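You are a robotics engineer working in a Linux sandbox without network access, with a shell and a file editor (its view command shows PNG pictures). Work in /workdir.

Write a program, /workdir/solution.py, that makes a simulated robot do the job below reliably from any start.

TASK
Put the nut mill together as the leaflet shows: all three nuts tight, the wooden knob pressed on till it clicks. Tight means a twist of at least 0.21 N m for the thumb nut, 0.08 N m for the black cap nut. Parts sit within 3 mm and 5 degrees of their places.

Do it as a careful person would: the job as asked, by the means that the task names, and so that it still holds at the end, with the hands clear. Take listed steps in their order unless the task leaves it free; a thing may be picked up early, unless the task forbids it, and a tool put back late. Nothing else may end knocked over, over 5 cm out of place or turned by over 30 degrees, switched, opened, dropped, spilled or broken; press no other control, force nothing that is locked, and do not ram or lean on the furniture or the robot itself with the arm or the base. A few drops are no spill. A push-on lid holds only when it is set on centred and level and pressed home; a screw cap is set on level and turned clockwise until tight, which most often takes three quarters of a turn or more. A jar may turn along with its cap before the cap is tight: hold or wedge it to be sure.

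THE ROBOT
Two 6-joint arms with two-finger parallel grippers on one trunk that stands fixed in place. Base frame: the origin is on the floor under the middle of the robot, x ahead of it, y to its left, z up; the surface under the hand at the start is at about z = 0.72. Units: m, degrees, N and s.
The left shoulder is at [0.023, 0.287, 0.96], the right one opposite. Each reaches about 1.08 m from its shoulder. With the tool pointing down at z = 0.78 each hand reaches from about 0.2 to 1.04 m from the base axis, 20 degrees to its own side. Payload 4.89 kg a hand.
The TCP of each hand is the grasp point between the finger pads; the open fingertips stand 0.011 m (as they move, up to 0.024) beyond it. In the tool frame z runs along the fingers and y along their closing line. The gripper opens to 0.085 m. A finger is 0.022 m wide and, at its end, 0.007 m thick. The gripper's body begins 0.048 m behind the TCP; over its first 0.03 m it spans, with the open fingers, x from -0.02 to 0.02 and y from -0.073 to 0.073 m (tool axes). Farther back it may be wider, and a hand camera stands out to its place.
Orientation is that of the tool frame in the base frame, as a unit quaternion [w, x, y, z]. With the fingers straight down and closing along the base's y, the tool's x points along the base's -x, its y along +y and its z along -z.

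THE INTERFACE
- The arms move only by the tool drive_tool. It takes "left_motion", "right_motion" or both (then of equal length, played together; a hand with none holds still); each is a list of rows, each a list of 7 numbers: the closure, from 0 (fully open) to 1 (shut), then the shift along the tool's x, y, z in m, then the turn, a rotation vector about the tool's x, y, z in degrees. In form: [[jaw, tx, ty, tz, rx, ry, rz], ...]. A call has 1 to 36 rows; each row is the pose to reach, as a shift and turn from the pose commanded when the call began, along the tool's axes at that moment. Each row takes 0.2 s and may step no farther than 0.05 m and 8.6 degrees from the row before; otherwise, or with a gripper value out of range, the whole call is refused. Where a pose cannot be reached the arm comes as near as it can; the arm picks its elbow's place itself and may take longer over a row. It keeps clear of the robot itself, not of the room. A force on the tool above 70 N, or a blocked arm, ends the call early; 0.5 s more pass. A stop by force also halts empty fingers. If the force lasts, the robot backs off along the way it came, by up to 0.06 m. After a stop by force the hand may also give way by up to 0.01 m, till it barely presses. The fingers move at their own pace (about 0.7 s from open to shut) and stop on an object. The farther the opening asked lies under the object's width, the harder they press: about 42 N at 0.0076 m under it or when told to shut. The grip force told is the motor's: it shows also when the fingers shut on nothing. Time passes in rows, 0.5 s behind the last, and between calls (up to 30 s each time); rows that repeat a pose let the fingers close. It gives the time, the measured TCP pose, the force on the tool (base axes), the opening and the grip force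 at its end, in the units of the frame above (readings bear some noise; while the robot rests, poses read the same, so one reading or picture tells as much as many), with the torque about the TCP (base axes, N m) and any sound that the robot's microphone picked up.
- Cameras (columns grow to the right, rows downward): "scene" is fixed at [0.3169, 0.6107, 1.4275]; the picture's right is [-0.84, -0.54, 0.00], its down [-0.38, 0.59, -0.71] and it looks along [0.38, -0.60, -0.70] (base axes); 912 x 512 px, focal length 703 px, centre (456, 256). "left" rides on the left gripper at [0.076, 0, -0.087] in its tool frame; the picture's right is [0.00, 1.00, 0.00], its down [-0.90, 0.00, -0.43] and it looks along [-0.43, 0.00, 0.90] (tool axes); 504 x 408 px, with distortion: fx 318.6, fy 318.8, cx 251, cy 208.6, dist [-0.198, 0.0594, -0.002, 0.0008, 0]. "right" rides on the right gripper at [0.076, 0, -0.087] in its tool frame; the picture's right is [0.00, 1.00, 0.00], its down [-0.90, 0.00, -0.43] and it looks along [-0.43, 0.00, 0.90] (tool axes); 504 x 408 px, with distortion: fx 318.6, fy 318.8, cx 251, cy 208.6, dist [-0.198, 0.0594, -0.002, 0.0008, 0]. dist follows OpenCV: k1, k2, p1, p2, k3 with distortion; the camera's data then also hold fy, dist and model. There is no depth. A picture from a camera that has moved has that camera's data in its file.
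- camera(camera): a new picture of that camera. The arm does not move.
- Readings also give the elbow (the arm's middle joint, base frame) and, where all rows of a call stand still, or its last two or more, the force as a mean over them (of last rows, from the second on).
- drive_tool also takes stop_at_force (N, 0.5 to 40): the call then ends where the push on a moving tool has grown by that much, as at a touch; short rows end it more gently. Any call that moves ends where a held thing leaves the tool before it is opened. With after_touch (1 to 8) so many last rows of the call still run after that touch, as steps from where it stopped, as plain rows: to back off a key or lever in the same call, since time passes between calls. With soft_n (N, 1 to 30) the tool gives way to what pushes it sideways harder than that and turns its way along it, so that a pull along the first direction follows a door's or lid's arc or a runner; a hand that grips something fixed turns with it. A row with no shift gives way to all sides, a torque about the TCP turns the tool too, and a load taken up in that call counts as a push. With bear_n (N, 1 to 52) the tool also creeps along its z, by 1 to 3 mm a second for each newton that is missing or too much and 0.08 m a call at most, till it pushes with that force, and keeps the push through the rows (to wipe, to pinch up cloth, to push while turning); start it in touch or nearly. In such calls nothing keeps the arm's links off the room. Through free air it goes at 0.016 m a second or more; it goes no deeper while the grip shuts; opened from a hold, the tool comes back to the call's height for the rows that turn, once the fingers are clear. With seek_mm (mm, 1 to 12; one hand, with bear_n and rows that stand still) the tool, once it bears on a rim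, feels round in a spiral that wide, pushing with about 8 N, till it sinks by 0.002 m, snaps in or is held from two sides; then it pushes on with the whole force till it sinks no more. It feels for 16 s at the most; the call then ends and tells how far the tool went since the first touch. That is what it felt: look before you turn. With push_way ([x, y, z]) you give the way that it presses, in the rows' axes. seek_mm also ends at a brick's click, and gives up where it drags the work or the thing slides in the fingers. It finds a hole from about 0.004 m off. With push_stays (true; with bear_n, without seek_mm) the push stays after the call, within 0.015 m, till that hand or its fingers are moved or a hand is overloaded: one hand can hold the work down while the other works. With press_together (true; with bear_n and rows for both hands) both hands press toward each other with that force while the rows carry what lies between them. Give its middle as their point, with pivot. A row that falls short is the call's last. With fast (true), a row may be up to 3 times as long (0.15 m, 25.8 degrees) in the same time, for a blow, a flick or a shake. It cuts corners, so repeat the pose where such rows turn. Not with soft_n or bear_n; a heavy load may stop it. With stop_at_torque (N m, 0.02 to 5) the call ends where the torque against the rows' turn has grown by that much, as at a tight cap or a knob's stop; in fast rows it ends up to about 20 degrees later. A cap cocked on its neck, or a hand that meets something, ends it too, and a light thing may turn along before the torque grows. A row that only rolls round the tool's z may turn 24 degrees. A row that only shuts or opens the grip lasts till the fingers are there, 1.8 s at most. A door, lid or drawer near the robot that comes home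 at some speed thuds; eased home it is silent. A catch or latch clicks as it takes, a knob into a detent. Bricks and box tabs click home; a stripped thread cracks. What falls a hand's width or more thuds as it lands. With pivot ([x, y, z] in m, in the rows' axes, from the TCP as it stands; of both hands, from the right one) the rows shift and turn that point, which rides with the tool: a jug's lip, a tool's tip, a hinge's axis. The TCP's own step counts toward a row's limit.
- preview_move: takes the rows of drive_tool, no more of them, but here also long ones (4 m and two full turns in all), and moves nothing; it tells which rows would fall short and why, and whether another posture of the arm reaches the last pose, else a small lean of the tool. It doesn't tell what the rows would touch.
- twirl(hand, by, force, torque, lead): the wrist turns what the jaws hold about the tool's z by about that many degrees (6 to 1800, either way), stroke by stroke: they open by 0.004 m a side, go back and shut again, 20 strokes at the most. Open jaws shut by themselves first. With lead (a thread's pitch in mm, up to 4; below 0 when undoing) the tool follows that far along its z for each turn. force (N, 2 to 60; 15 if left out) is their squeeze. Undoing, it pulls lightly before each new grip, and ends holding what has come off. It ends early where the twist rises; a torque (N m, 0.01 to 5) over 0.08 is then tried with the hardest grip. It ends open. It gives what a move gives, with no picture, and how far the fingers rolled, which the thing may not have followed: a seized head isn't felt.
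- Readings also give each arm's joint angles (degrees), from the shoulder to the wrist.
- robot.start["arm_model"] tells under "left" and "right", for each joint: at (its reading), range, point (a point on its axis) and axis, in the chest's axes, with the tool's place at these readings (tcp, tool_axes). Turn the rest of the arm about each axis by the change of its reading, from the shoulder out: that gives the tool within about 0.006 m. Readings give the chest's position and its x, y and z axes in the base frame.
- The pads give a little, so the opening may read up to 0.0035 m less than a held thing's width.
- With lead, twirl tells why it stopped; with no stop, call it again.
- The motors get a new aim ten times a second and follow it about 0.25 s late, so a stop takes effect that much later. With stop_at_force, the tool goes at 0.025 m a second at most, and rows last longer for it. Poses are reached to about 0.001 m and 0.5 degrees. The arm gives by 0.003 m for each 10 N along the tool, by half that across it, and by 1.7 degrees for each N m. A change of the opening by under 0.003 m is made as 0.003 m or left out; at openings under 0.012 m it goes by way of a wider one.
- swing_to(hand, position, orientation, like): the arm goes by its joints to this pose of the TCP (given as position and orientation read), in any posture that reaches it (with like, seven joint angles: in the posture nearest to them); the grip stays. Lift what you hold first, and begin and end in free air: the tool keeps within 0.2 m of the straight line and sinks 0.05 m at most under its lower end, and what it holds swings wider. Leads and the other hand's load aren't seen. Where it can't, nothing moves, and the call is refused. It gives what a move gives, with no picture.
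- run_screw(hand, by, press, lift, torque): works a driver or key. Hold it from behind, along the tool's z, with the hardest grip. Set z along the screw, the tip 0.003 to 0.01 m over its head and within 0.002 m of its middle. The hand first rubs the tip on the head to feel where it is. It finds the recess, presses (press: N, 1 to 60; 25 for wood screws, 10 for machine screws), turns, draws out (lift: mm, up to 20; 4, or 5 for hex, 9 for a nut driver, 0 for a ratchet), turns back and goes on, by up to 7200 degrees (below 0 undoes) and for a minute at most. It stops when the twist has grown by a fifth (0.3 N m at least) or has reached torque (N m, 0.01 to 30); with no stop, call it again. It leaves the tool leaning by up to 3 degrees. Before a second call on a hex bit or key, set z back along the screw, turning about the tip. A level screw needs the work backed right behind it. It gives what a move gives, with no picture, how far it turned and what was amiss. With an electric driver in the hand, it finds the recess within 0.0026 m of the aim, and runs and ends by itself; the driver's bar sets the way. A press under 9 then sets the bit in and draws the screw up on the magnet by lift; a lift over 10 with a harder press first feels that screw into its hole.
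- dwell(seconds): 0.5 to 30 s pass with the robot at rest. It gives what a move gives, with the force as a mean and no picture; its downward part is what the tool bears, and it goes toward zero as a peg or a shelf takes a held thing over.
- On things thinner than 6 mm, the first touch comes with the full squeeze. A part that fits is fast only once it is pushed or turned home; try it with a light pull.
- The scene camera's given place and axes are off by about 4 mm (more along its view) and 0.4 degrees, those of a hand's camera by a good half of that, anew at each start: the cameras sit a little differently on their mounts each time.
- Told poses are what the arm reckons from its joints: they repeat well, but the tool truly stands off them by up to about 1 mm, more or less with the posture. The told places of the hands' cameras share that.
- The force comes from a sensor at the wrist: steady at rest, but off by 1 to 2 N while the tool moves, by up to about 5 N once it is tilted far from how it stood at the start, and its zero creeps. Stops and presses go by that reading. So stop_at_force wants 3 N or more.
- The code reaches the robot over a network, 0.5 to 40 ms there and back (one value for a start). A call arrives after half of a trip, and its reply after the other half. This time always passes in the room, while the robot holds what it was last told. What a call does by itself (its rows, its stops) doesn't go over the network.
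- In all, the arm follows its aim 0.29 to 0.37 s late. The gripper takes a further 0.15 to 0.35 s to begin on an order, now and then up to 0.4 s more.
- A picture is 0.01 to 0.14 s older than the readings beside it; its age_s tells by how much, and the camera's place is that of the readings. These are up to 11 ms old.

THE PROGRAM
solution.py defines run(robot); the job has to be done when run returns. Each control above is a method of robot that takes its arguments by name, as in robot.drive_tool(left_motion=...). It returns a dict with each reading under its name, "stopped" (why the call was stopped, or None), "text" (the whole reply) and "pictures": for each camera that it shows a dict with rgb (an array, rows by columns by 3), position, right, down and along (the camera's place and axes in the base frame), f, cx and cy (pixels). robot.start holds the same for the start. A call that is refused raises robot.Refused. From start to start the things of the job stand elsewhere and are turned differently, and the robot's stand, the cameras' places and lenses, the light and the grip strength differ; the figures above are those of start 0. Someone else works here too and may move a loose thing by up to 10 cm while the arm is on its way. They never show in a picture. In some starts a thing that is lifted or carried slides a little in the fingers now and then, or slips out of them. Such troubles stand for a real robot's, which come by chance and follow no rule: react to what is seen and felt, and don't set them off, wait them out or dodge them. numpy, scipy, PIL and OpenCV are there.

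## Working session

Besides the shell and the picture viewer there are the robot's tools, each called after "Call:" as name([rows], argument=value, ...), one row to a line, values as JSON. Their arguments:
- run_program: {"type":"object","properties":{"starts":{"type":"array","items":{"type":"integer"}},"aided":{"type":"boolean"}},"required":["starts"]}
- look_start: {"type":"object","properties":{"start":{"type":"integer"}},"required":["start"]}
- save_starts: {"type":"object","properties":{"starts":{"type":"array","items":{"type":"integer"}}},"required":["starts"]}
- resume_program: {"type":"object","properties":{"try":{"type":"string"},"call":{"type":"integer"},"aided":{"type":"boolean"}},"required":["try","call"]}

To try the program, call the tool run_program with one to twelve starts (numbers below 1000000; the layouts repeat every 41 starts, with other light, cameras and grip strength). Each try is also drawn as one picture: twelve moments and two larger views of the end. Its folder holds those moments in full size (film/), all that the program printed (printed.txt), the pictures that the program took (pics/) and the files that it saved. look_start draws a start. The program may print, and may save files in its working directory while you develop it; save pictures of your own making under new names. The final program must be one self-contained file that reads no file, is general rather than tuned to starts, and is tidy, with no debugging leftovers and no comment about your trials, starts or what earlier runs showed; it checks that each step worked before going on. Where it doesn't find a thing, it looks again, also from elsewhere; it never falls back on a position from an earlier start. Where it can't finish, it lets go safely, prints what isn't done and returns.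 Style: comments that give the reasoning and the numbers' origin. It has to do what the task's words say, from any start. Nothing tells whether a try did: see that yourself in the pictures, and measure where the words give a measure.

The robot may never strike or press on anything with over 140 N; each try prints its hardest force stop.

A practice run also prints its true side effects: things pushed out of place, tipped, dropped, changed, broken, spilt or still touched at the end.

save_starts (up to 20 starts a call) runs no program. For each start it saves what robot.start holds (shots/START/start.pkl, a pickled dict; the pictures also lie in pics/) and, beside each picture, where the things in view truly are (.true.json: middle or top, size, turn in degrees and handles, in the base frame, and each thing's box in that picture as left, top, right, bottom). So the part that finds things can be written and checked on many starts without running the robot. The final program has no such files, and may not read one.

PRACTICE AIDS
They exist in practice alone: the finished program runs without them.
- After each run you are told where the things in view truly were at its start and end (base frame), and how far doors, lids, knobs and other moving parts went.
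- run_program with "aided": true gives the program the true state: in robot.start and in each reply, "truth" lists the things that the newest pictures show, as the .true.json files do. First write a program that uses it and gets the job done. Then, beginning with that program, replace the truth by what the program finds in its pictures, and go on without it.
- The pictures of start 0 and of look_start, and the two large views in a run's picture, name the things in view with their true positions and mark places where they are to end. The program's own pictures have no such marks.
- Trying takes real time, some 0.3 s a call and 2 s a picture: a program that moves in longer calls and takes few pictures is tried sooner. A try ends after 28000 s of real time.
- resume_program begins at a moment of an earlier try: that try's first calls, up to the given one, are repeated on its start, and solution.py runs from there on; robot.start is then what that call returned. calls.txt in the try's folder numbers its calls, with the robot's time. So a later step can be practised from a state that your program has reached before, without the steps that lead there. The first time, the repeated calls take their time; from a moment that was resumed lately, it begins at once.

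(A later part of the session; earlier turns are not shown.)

Call:
run_program(starts=[370,373,377,378,389,398,399,401,405,442], aided=false)

```text
start 370: the program ran to its end; ended at 1186 s after 556 calls; force stops 0; side effects: none; picture: runs/029_start370/film.png
truly, at the start (base frame, m): mill body middle [0.747, -0.035, 0.805], turned -90.0 degrees; catch drawer middle [0.722, 0.186, 0.751], turned -85.0 degrees; grinding ring middle [0.622, 0.381, 0.74], turned -170.0 degrees; red hopper middle [0.792, 0.338, 0.754], turned -42.0 degrees; grinding shaft middle [0.598, 0.302, 0.735], turned 29.0 degrees; black bridge middle [0.765, -0.368, 0.74], turned -93.0 degrees; white bush middle [0.703, -0.18, 0.737], turned 22.0 degrees; blue collar middle [0.609, -0.158, 0.731], turned -120.0 degrees; mill crank middle [0.687, -0.388, 0.749], turned 92.0 degrees; thumb nut middle [0.795, -0.215, 0.735], turned 149.0 degrees; thumb nut middle [0.63, -0.314, 0.735], turned -77.0 degrees; black cap nut middle [0.613, -0.378, 0.738], turned -107.0 degrees; wooden knob middle [0.678, -0.236, 0.742], turned -109.0 degrees; mill parts board middle [0.696, -0.319, 0.728], turned -93.0 degrees; flour scoop middle [0.9, -0.48, 0.736], turned -86.0 degrees; hopper board middle [0.715, 0.271, 0.731], turned -85.0 degrees
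truly, at the end (base frame, m): mill body middle [0.747, -0.035, 0.805], turned -90.0 degrees; catch drawer middle [0.726, -0.034, 0.755], turned -90.0 degrees; grinding ring middle [0.747, -0.035, 0.812], turned -91.0 degrees; red hopper middle [0.747, -0.034, 0.838], turned -44.0 degrees; grinding shaft middle [0.748, -0.035, 0.851], turned -89.0 degrees; black bridge middle [0.748, -0.035, 0.87], turned -90.0 degrees; white bush middle [0.748, -0.035, 0.875], turned 52.0 degrees; blue collar middle [0.749, -0.035, 0.89], turned 142.0 degrees; mill crank middle [0.748, -0.076, 0.908], turned -91.0 degrees; thumb nut middle [0.747, -0.098, 0.881], turned 141.0 degrees; thumb nut middle [0.748, 0.028, 0.881], turned -97.0 degrees; black cap nut middle [0.749, -0.036, 0.919], turned 79.0 degrees; wooden knob middle [0.747, -0.122, 0.923], turned 174.0 degrees; mill parts board middle [0.696, -0.319, 0.728], turned -93.0 degrees; hopper board middle [0.715, 0.271, 0.731], turned -85.0 degrees
truly, parts that move: kitchen scale tare button slides from 0 (shut) to 2 (open) mm: -0 at the start, -0 to -0 on the way, -0 at the end
grinding ring: the left hand didn't get through: stopped in row 29 (left hand): the held thing left the tool; the commanded pose is now the measured one
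The thumb nut is tight at 0.38 N m.
The thumb nut is tight at 0.42 N m.
The cap nut is tight at 0.21 N m.
The nut mill is put together.

start 373: the program ran to its end; ended at 1062 s after 514 calls; force stops 0; side effects: none; picture: runs/029_start373/film.png
truly, at the start (base frame, m): mill body middle [0.767, -0.14, 0.805], turned -92.0 degrees; catch drawer middle [0.694, 0.074, 0.751], turned -96.0 degrees; grinding ring middle [0.609, 0.265, 0.74], turned 43.0 degrees; red hopper middle [0.791, 0.207, 0.754], turned -147.0 degrees; grinding shaft middle [0.807, 0.087, 0.735], turned -133.0 degrees; black bridge middle [0.809, -0.454, 0.74], turned -87.0 degrees; white bush middle [0.741, -0.334, 0.737], turned -100.0 degrees; blue collar middle [0.65, -0.554, 0.734], turned -96.0 degrees; mill crank middle [0.742, -0.452, 0.749], turned -87.0 degrees; thumb nut middle [0.76, -0.552, 0.735], turned -143.0 degrees; thumb nut middle [0.623, -0.423, 0.732], turned 134.0 degrees; black cap nut middle [0.652, -0.327, 0.738], turned 29.0 degrees; wooden knob middle [0.681, -0.41, 0.742], turned 163.0 degrees; mill parts board middle [0.735, -0.412, 0.728], turned -87.0 degrees; hopper board middle [0.703, 0.159, 0.731], turned -96.0 degrees
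truly, at the end (base frame, m): mill body middle [0.767, -0.14, 0.805], turned -92.0 degrees; catch drawer middle [0.745, -0.14, 0.755], turned -92.0 degrees; grinding ring middle [0.767, -0.14, 0.812], turned 87.0 degrees; red hopper middle [0.767, -0.14, 0.838], turned -147.0 degrees; grinding shaft middle [0.768, -0.14, 0.851], turned 91.0 degrees; black bridge middle [0.767, -0.14, 0.87], turned -93.0 degrees; mill crank middle [0.766, -0.182, 0.908], turned -92.0 degrees; thumb nut middle [0.765, -0.203, 0.881], turned -156.0 degrees; thumb nut middle [0.77, -0.077, 0.881], turned 124.0 degrees; black cap nut middle [0.768, -0.141, 0.919], turned 30.0 degrees; wooden knob middle [0.765, -0.227, 0.923], turned 156.0 degrees; mill parts board middle [0.735, -0.412, 0.728], turned -87.0 degrees
truly, parts that move: kitchen scale tare button slides from 0 (shut) to 2 (open) mm: -0 at the start, -0 to -0 on the way, -0 at the end
The thumb nut is tight at 0.41 N m.
The thumb nut is tight at 0.44 N m.
The cap nut is tight at 0.24 N m.
The nut mill is put together.

start 377: the program ran to its end; ended at 1167 s after 550 calls; force stops 0; side effects: none; picture: runs/029_start377/film.png
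truly, at the start (base frame, m): mill body middle [0.756, -0.023, 0.805], turned -89.0 degrees; catch drawer middle [0.768, 0.191, 0.751], turned -82.0 degrees; grinding ring middle [0.667, 0.384, 0.74], turned 109.0 degrees; red hopper middle [0.848, 0.349, 0.754], turned -46.0 degrees; grinding shaft middle [0.707, 0.303, 0.739], turned 96.0 degrees; black bridge middle [0.843, -0.347, 0.74], turned -88.0 degrees; white bush middle [0.837, -0.242, 0.737], turned 84.0 degrees; blue collar middle [0.64, -0.46, 0.726], turned 49.0 degrees; mill crank middle [0.68, -0.337, 0.741], turned -90.0 degrees; thumb nut middle [0.737, -0.159, 0.735], turned 169.0 degrees; thumb nut middle [0.744, -0.256, 0.735], turned -3.0 degrees; black cap nut middle [0.764, -0.466, 0.735], turned -115.0 degrees; wooden knob middle [0.796, -0.157, 0.741], turned 90.0 degrees; mill parts board middle [0.769, -0.304, 0.728], turned -88.0 degrees; hopper board middle [0.756, 0.276, 0.731], turned -82.0 degrees
truly, at the end (base frame, m): mill body middle [0.755, -0.023, 0.805], turned -89.0 degrees; catch drawer middle [0.733, -0.024, 0.755], turned -89.0 degrees; grinding ring middle [0.756, -0.023, 0.812], turned 90.0 degrees; red hopper middle [0.755, -0.023, 0.838], turned -48.0 degrees; grinding shaft middle [0.755, -0.023, 0.851], turned 89.0 degrees; black bridge middle [0.755, -0.024, 0.87], turned -90.0 degrees; white bush middle [0.755, -0.023, 0.875], turned 101.0 degrees; blue collar middle [0.755, -0.023, 0.89], turned 66.0 degrees; mill crank middle [0.755, -0.065, 0.908], turned -90.0 degrees; thumb nut middle [0.756, -0.086, 0.881], turned 163.0 degrees; thumb nut middle [0.755, 0.04, 0.881], turned -16.0 degrees; black cap nut middle [0.755, -0.024, 0.919], turned -121.0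 degrees; wooden knob middle [0.755, -0.11, 0.923], turned 80.0 degrees
truly, parts that move: kitchen scale tare button slides from 0 (shut) to 2 (open) mm: -0 at the start, -0 to -0 on the way, -0 at the end
The thumb nut is tight at 0.35 N m.
The thumb nut is tight at 0.37 N m.
collar: the right hand didn't get through: stopped in row 24 (right hand): the held thing left the tool; the commanded pose is now the measured one
The cap nut is tight at 0.33 N m.
The nut mill is put together.

start 378: the program ran to its end; ended at 1176 s after 630 calls; force stops 0; side effects: none; picture: runs/029_start378/film.png
truly, at the start (base frame, m): mill body middle [0.681, -0.122, 0.805], turned -90.0 degrees; catch drawer middle [0.769, 0.103, 0.751], turned -82.0 degrees; grinding ring middle [0.64, 0.246, 0.74], turned 0.0 degrees; red hopper middle [0.806, 0.288, 0.751], turned 178.0 degrees; grinding shaft middle [0.602, 0.089, 0.734], turned -84.0 degrees; black bridge middle [0.789, -0.435, 0.74], turned -81.0 degrees; white bush middle [0.68, -0.383, 0.737], turned 36.0 degrees; blue collar middle [0.679, -0.564, 0.732], turned 84.0 degrees; mill crank middle [0.642, -0.502, 0.744], turned -180.0 degrees; thumb nut middle [0.637, -0.256, 0.733], turned 107.0 degrees; thumb nut middle [0.752, -0.567, 0.727], turned 60.0 degrees; black cap nut middle [0.787, -0.265, 0.738], turned -103.0 degrees; wooden knob middle [0.656, -0.313, 0.742], turned -10.0 degrees; hopper board middle [0.709, 0.146, 0.731], turned -90.0 degrees; mill parts board middle [0.711, -0.402, 0.728], turned -81.0 degrees
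truly, at the end (base frame, m): mill body middle [0.682, -0.123, 0.805], turned -90.0 degrees; catch drawer middle [0.659, -0.123, 0.755], turned -90.0 degrees; grinding ring middle [0.681, -0.122, 0.812], turned 90.0 degrees; red hopper middle [0.681, -0.123, 0.838], turned 171.0 degrees; grinding shaft middle [0.682, -0.122, 0.851], turned 177.0 degrees; black bridge middle [0.682, -0.123, 0.87], turned -90.0 degrees; white bush middle [0.681, -0.123, 0.875], turned 45.0 degrees; mill crank middle [0.681, -0.164, 0.908], turned -91.0 degrees; thumb nut middle [0.681, -0.06, 0.881], turned -10.0 degrees; thumb nut middle [0.682, -0.186, 0.881], turned 61.0 degrees; black cap nut middle [0.682, -0.123, 0.919], turned -18.0 degrees; wooden knob middle [0.68, -0.209, 0.923], turned 79.0 degrees; mill parts board middle [0.711, -0.402, 0.728], turned -81.0 degrees
truly, parts that move: kitchen scale tare button slides from 0 (shut) to 2 (open) mm: -0 at the start, -0 to -0 on the way, -0 at the end
bridge: the right hand didn't get through: stopped in row 9 (right hand): the held thing left the tool; the commanded pose is now the measured one
The thumb nut is tight at 0.37 N m.
The thumb nut is tight at 0.39 N m.
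The cap nut is tight at 0.35 N m.
The nut mill is put together.

start 389: the program ran to its end; ended at 1058 s after 507 calls; force stops 0; side effects: none; picture: runs/029_start389/film.png
truly, at the start (base frame, m): mill body middle [0.636, -0.087, 0.805], turned -92.0 degrees; catch drawer middle [0.655, 0.107, 0.751], turned -90.0 degrees; grinding ring middle [0.581, 0.337, 0.74], turned 162.0 degrees; red hopper middle [0.741, 0.246, 0.754], turned 135.0 degrees; grinding shaft middle [0.556, 0.216, 0.739], turned -2.0 degrees; black bridge middle [0.738, -0.409, 0.74], turned -93.0 degrees; white bush middle [0.68, -0.222, 0.737], turned -24.0 degrees; blue collar middle [0.542, -0.26, 0.726], turned 112.0 degrees; mill crank middle [0.602, -0.518, 0.738], turned -14.0 degrees; thumb nut middle [0.582, -0.309, 0.735], turned -109.0 degrees; thumb nut middle [0.652, -0.302, 0.735], turned 74.0 degrees; black cap nut middle [0.615, -0.419, 0.738], turned 156.0 degrees; wooden knob middle [0.746, -0.298, 0.742], turned -171.0 degrees; hopper board middle [0.655, 0.192, 0.731], turned -90.0 degrees; mill parts board middle [0.669, -0.359, 0.728], turned -93.0 degrees; clear tub middle [0.9, 0.239, 0.747], turned -90.0 degrees
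truly, at the end (base frame, m): mill body middle [0.636, -0.087, 0.805], turned -92.0 degrees; catch drawer middle [0.614, -0.086, 0.755], turned -92.0 degrees; grinding ring middle [0.636, -0.086, 0.812], turned -92.0 degrees; red hopper middle [0.635, -0.087, 0.838], turned 132.0 degrees; grinding shaft middle [0.636, -0.087, 0.851], turned -95.0 degrees; black bridge middle [0.636, -0.086, 0.87], turned -92.0 degrees; mill crank middle [0.635, -0.128, 0.908], turned -92.0 degrees; thumb nut middle [0.638, -0.024, 0.881], turned -121.0 degrees; thumb nut middle [0.633, -0.15, 0.881], turned 66.0 degrees; black cap nut middle [0.636, -0.087, 0.919], turned 62.0 degrees; wooden knob middle [0.633, -0.173, 0.923], turned 127.0 degrees; mill parts board middle [0.669, -0.359, 0.728], turned -93.0 degrees; hopper board middle [0.655, 0.192, 0.731], turned -90.0 degrees
truly, parts that move: kitchen scale tare button slides from 0 (shut) to 2 (open) mm: -0 at the start, -0 to -0 on the way, -0 at the end
The thumb nut is tight at 0.64 N m.
The thumb nut is tight at 0.43 N m.
The cap nut is tight at 0.36 N m.
The nut mill is put together.

start 398: the program ran to its end; ended at 1213 s after 542 calls; force stops 0; side effects: none; picture: runs/029_start398/film.png
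truly, at the start (base frame, m): mill body middle [0.733, -0.075, 0.806], turned 160.0 degrees; catch drawer middle [0.659, 0.113, 0.751], turned -93.0 degrees; grinding ring middle [0.688, 0.34, 0.74], turned -20.0 degrees; red hopper middle [0.708, 0.228, 0.754], turned -95.0 degrees; grinding shaft middle [0.542, 0.082, 0.731], turned -168.0 degrees; black bridge middle [0.715, -0.427, 0.74], turned -95.0 degrees; white bush middle [0.674, -0.303, 0.737], turned -37.0 degrees; blue collar middle [0.533, -0.312, 0.731], turned -101.0 degrees; mill crank middle [0.649, -0.416, 0.749], turned -95.0 degrees; thumb nut middle [0.743, -0.296, 0.735], turned 100.0 degrees; thumb nut middle [0.548, -0.24, 0.732], turned -9.0 degrees; black cap nut middle [0.558, -0.398, 0.738], turned -83.0 degrees; wooden knob middle [0.637, -0.512, 0.742], turned 14.0 degrees; mill parts board middle [0.648, -0.375, 0.728], turned -95.0 degrees; small zip bag middle [0.832, -0.268, 0.722]; flour scoop middle [0.85, -0.53, 0.736], turned -86.0 degrees
truly, at the end (base frame, m): mill body middle [0.744, -0.075, 0.806], turned 159.0 degrees; catch drawer middle [0.752, -0.055, 0.756], turned 159.0 degrees; grinding ring middle [0.744, -0.075, 0.813], turned -22.0 degrees; red hopper middle [0.743, -0.076, 0.839], turned -100.0 degrees; grinding shaft middle [0.744, -0.075, 0.852], turned 66.0 degrees; black bridge middle [0.744, -0.076, 0.871], turned -21.0 degrees; white bush middle [0.744, -0.075, 0.876], turned -28.0 degrees; blue collar middle [0.744, -0.075, 0.891], turned 92.0 degrees; mill crank middle [0.705, -0.061, 0.909], turned 159.0 degrees; thumb nut middle [0.685, -0.052, 0.882], turned 88.0 degrees; thumb nut middle [0.802, -0.099, 0.883], turned 50.0 degrees; black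 cap nut middle [0.743, -0.075, 0.92], turned -178.0 degrees; wooden knob middle [0.663, -0.045, 0.924], turned -12.0 degrees; mill parts board middle [0.648, -0.375, 0.728], turned -95.0 degrees; hopper board middle [0.664, 0.198, 0.731], turned -93.0 degrees
truly, parts that move: right box latch turns from 0 (shut) to 80 (open) degrees: 0 at the start, 0 to 0 on the way, 0 at the end; kitchen scale tare button slides from 0 (shut) to 2 (open) mm: -0 at the start, -0 to -0 on the way, -0 at the end
The thumb nut is tight at 0.37 N m.
The thumb nut is tight at 0.40 N m.
The cap nut is tight at 0.21 N m.
The nut mill is put together.

start 399: the program ran to its end; ended at 1142 s after 534 calls; force stops 0; side effects: none; picture: runs/029_start399/film.png
truly, at the start (base frame, m): mill body middle [0.777, -0.075, 0.805], turned -92.0 degrees; catch drawer middle [0.867, 0.172, 0.751], turned -144.0 degrees; grinding ring middle [0.729, 0.333, 0.74], turned 44.0 degrees; red hopper middle [0.851, 0.354, 0.752], turned 90.0 degrees; grinding shaft middle [0.745, 0.243, 0.738], turned -66.0 degrees; black bridge middle [0.888, -0.409, 0.74], turned -79.0 degrees; white bush middle [0.691, -0.307, 0.737], turned -125.0 degrees; blue collar middle [0.837, -0.356, 0.734], turned -77.0 degrees; mill crank middle [0.804, -0.493, 0.745], turned -82.0 degrees; thumb nut middle [0.887, -0.513, 0.735], turned -91.0 degrees; thumb nut middle [0.792, -0.235, 0.735], turned -50.0 degrees; black cap nut middle [0.851, -0.236, 0.738], turned 65.0 degrees; wooden knob middle [0.782, -0.329, 0.742], turned 143.0 degrees; mill parts board middle [0.809, -0.379, 0.728], turned -79.0 degrees; hopper board middle [0.813, 0.196, 0.731], turned -93.0 degrees
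truly, at the end (base frame, m): mill body middle [0.777, -0.075, 0.805], turned -92.0 degrees; catch drawer middle [0.756, -0.074, 0.755], turned -92.0 degrees; grinding ring middle [0.777, -0.076, 0.812], turned 87.0 degrees; red hopper middle [0.776, -0.076, 0.838], turned 89.0 degrees; grinding shaft middle [0.777, -0.075, 0.851], turned 89.0 degrees; black bridge middle [0.777, -0.075, 0.87], turned -92.0 degrees; white bush middle [0.777, -0.075, 0.875], turned -115.0 degrees; blue collar middle [0.777, -0.075, 0.89], turned -70.0 degrees; mill crank middle [0.775, -0.117, 0.908], turned -93.0 degrees; thumb nut middle [0.78, -0.012, 0.881], turned -94.0 degrees; thumb nut middle [0.775, -0.138, 0.881], turned -61.0 degrees; black cap nut middle [0.777, -0.076, 0.919], turned 79.0 degrees; wooden knob middle [0.773, -0.162, 0.923], turned 95.0 degrees
truly, parts that move: kitchen scale tare button slides from 0 (shut) to 2 (open) mm: -0 at the start, -0 to -0 on the way, -0 at the end
The thumb nut is tight at 0.44 N m.
The thumb nut is tight at 0.41 N m.
The cap nut is tight at 0.27 N m.
The nut mill is put together.

start 401: the program ran to its end; ended at 1242 s after 561 calls; force stops 0; side effects: none; picture: runs/029_start401/film.png
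truly, at the start (base frame, m): mill body middle [0.736, -0.141, 0.805], turned -89.0 degrees; catch drawer middle [0.762, 0.058, 0.751], turned 88.0 degrees; grinding ring middle [0.632, 0.177, 0.74], turned 95.0 degrees; red hopper middle [0.771, 0.272, 0.754], turned 36.0 degrees; grinding shaft middle [0.586, -0.009, 0.726], turned 83.0 degrees; black bridge middle [0.777, -0.458, 0.74], turned -86.0 degrees; white bush middle [0.703, -0.46, 0.737], turned -105.0 degrees; blue collar middle [0.636, -0.376, 0.734], turned 149.0 degrees; mill crank middle [0.693, -0.566, 0.741], turned 93.0 degrees; thumb nut middle [0.606, -0.424, 0.735], turned 14.0 degrees; thumb nut middle [0.724, -0.298, 0.735], turned -150.0 degrees; black cap nut middle [0.703, -0.388, 0.738], turned 170.0 degrees; wooden knob middle [0.786, -0.281, 0.742], turned -42.0 degrees; hopper board middle [0.694, 0.157, 0.731], turned -87.0 degrees; mill parts board middle [0.702, -0.419, 0.728], turned -86.0 degrees
truly, at the end (base frame, m): mill body middle [0.736, -0.14, 0.805], turned -89.0 degrees; catch drawer middle [0.714, -0.141, 0.755], turned -89.0 degrees; grinding ring middle [0.736, -0.14, 0.812], turned 91.0 degrees; red hopper middle [0.735, -0.14, 0.838], turned 38.0 degrees; black bridge middle [0.736, -0.141, 0.87], turned -89.0 degrees; mill crank middle [0.738, -0.182, 0.908], turned -88.0 degrees; thumb nut middle [0.734, -0.078, 0.881], turned -1.0 degrees; thumb nut middle [0.737, -0.203, 0.881], turned -163.0 degrees; black cap nut middle [0.737, -0.141, 0.919], turned -4.0 degrees; wooden knob middle [0.739, -0.227, 0.923], turned 36.0 degrees; mill parts board middle [0.702, -0.419, 0.728], turned -86.0 degrees
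truly, parts that move: kitchen scale tare button slides from 0 (shut) to 2 (open) mm: -0 at the start, -0 to -0 on the way, -0 at the end
The thumb nut is tight at 0.37 N m.
The thumb nut is tight at 0.36 N m.
The cap nut is tight at 0.29 N m.
The nut mill is put together.

start 405: the program ran to its end; ended at 1171 s after 555 calls; force stops 0; side effects: none; picture: runs/029_start405/film.png
truly, at the start (base frame, m): mill body middle [0.708, -0.095, 0.805], turned -92.0 degrees; catch drawer middle [0.842, 0.136, 0.751], turned -21.0 degrees; grinding ring middle [0.671, 0.322, 0.74], turned 122.0 degrees; red hopper middle [0.79, 0.35, 0.753], turned -89.0 degrees; grinding shaft middle [0.704, 0.196, 0.739], turned 122.0 degrees; black bridge middle [0.822, -0.404, 0.74], turned -88.0 degrees; white bush middle [0.804, -0.265, 0.737], turned -77.0 degrees; blue collar middle [0.778, -0.509, 0.734], turned 165.0 degrees; mill crank middle [0.755, -0.402, 0.749], turned -88.0 degrees; thumb nut middle [0.652, -0.302, 0.735], turned -102.0 degrees; thumb nut middle [0.679, -0.449, 0.735], turned 42.0 degrees; black cap nut middle [0.677, -0.51, 0.738], turned -155.0 degrees; wooden knob middle [0.703, -0.254, 0.742], turned -166.0 degrees; hopper board middle [0.749, 0.192, 0.731], turned -89.0 degrees; mill parts board middle [0.748, -0.361, 0.728], turned -88.0 degrees
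truly, at the end (base frame, m): mill body middle [0.708, -0.095, 0.805], turned -92.0 degrees; catch drawer middle [0.686, -0.094, 0.755], turned -92.0 degrees; grinding ring middle [0.708, -0.095, 0.812], turned 88.0 degrees; red hopper middle [0.708, -0.095, 0.838], turned -92.0 degrees; grinding shaft middle [0.708, -0.095, 0.851], turned 91.0 degrees; black bridge middle [0.708, -0.094, 0.87], turned -92.0 degrees; white bush middle [0.708, -0.095, 0.875], turned -45.0 degrees; mill crank middle [0.707, -0.136, 0.908], turned -91.0 degrees; thumb nut middle [0.71, -0.032, 0.881], turned -125.0 degrees; thumb nut middle [0.706, -0.158, 0.881], turned 22.0 degrees; black cap nut middle [0.708, -0.095, 0.919], turned -147.0 degrees; wooden knob middle [0.706, -0.181, 0.923], turned 94.0 degrees; mill parts board middle [0.748, -0.361, 0.728], turned -88.0 degrees
truly, parts that move: kitchen scale tare button slides from 0 (shut) to 2 (open) mm: -0 at the start, -0 to -0 on the way, -0 at the end
The thumb nut is tight at 0.40 N m.
The thumb nut is tight at 0.46 N m.
crank: the crank has swung in the fingers
The cap nut is tight at 0.27 N m.
The nut mill is put together.

start 442: the program ran to its end; ended at 1210 s after 555 calls; force stops 0; side effects: none; picture: runs/029_start442/film.png
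truly, at the start (base frame, m): mill body middle [0.736, -0.141, 0.805], turned -89.0 degrees; catch drawer middle [0.762, 0.058, 0.751], turned 88.0 degrees; grinding ring middle [0.632, 0.177, 0.74], turned 95.0 degrees; red hopper middle [0.771, 0.272, 0.754], turned 36.0 degrees; grinding shaft middle [0.586, -0.009, 0.726], turned 83.0 degrees; black bridge middle [0.777, -0.459, 0.74], turned -86.0 degrees; white bush middle [0.703, -0.46, 0.737], turned -105.0 degrees; blue collar middle [0.636, -0.376, 0.734], turned 149.0 degrees; mill crank middle [0.693, -0.566, 0.741], turned 93.0 degrees; thumb nut middle [0.606, -0.425, 0.735], turned 14.0 degrees; thumb nut middle [0.724, -0.298, 0.735], turned -150.0 degrees; black cap nut middle [0.703, -0.388, 0.738], turned 170.0 degrees; wooden knob middle [0.786, -0.282, 0.742], turned -42.0 degrees; mill parts board middle [0.702, -0.419, 0.728], turned -86.0 degrees; hopper board middle [0.694, 0.156, 0.731], turned -87.0 degrees; flour scoop middle [0.9, -0.58, 0.736], turned -86.0 degrees
truly, at the end (base frame, m): mill body middle [0.736, -0.141, 0.805], turned -89.0 degrees; catch drawer middle [0.714, -0.141, 0.755], turned -89.0 degrees; grinding ring middle [0.736, -0.14, 0.812], turned 91.0 degrees; red hopper middle [0.736, -0.14, 0.838], turned 30.0 degrees; grinding shaft middle [0.736, -0.141, 0.851], turned -84.0 degrees; black bridge middle [0.736, -0.141, 0.87], turned -89.0 degrees; mill crank middle [0.739, -0.182, 0.908], turned -87.0 degrees; thumb nut middle [0.735, -0.078, 0.881], turned 27.0 degrees; thumb nut middle [0.737, -0.204, 0.881], turned -151.0 degrees; black cap nut middle [0.737, -0.141, 0.919], turned -4.0 degrees; wooden knob middle [0.741, -0.227, 0.923], turned 25.0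 degrees; mill parts board middle [0.702, -0.419, 0.728], turned -86.0 degrees
truly, parts that move: kitchen scale tare button slides from 0 (shut) to 2 (open) mm: -0 at the start, -0 to -0 on the way, -0 at the end
The thumb nut is tight at 0.50 N m.
The thumb nut is tight at 0.34 N m.
The cap nut is tight at 0.50 N m.
The nut mill is put together.
```

```bash
cd /workdir; cmp solution.py runs/029_start442/solution.py && echo "file on disk = tested file"; grep -n "truth\|open(\|pickle" solution.py; python t87.py 029 "{370:(.747,-.035),373:(.767,-.14),377:(.755,-.023),378:(.682,-.123),389:(.636,-.087),398:(.744,-.075),399:(.777,-.075),401:(.736,-.14),405:(.708,-.095),442:(.736,-.141)}"
```

```text
file on disk = tested file
```

View /workdir/v/hubs.png

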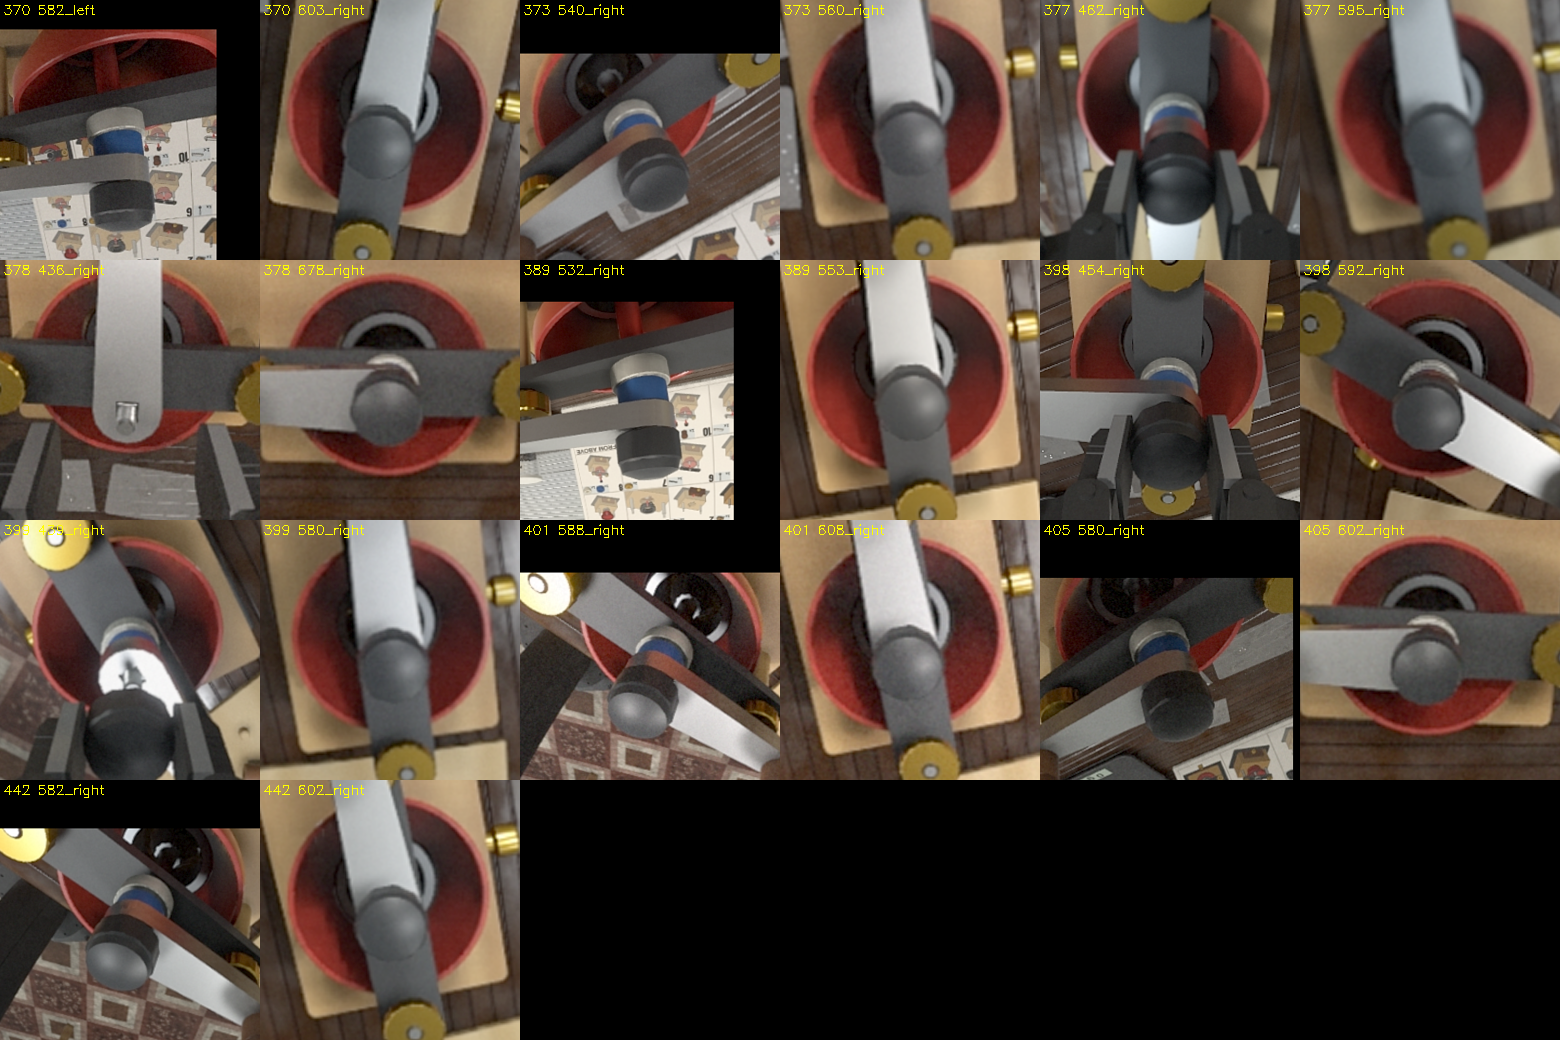

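```bash
cd /workdir; cat t88.py | head -60; python t88.py 029 "{378:(.682,-.123)}"; ls -la v/hubs2.png solution.py; python -m py_compile solution.py && echo compiled; ls -d tries/029* 2>/dev/null | head -20
```

```text
import sys, glob, json, numpy as np, cv2
mills=dict(eval(sys.argv[2]))
rows=[]
for s,(x,y) in mills.items():
    d=glob.glob(f'runs/{sys.argv[1]}_start{s}')[0]
    fs=sorted(glob.glob(d+'/pics/*.json'), key=lambda f:int(f.split('/')[-1].split('_')[0]))
    fs=[f for f in fs if 'true' not in f]
    hub=np.array([x,y,0.885]); row=[]
    for k,f in enumerate(fs[-34:]):
        j=json.load(open(f)); p=np.array(j['position']); v=hub-p
        z=v@np.array(j['along']); 
        if z<0.05: continue
        u=j['cx']+j['f']*(v@np.array(j['right']))/z; w=j['cy']+j['f']*(v@np.array(j['down']))/z
        if not(0<u<504 and 0<w<408): continue
        im=cv2.imread(f.replace('.json','.png')); r=0.05*j['f']/z
        M=np.array([[80/r,0,80-u*80/r],[0,80/r,80-w*80/r]])
        t=cv2.warpAffine(im,M,(160,160),flags=cv2.INTER_CUBIC)
        t=(255*(t/255.)**0.7).astype(np.uint8)
        cv2.putText(t,f"{s} {f.split('/')[-1][:-5]}",(3,14),0,0.45,(0,255,255),1); row.append(t)
    row=row[-16:]
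    while len(row)<16: row.append(row[0]*0)
    rows+= [np.hstack(row[:8]),np.hstack(row[8:])]
cv2.imwrite('v/hubs2.png',np.vstack(rows))
-rw-r--r-- 1 agent agent 128000 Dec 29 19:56 solution.py
-rw-r--r-- 1 agent agent 696630 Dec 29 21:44 v/hubs2.png
compiled
```

View /workdir/v/hubs2.png

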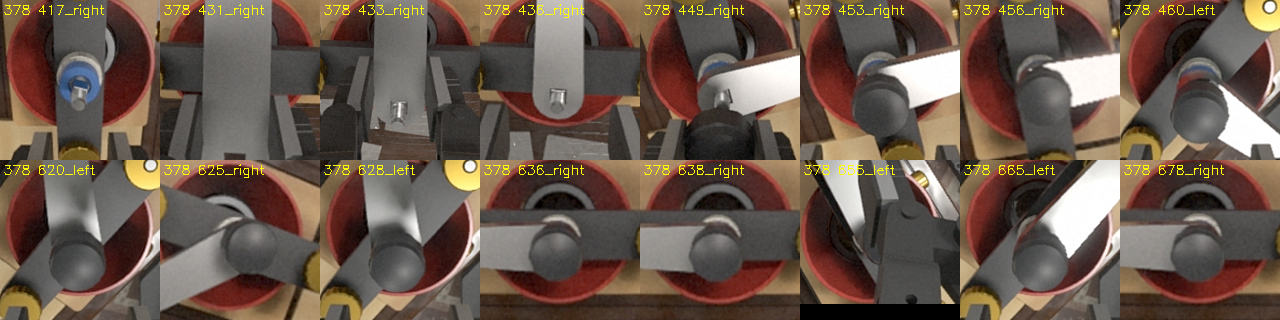

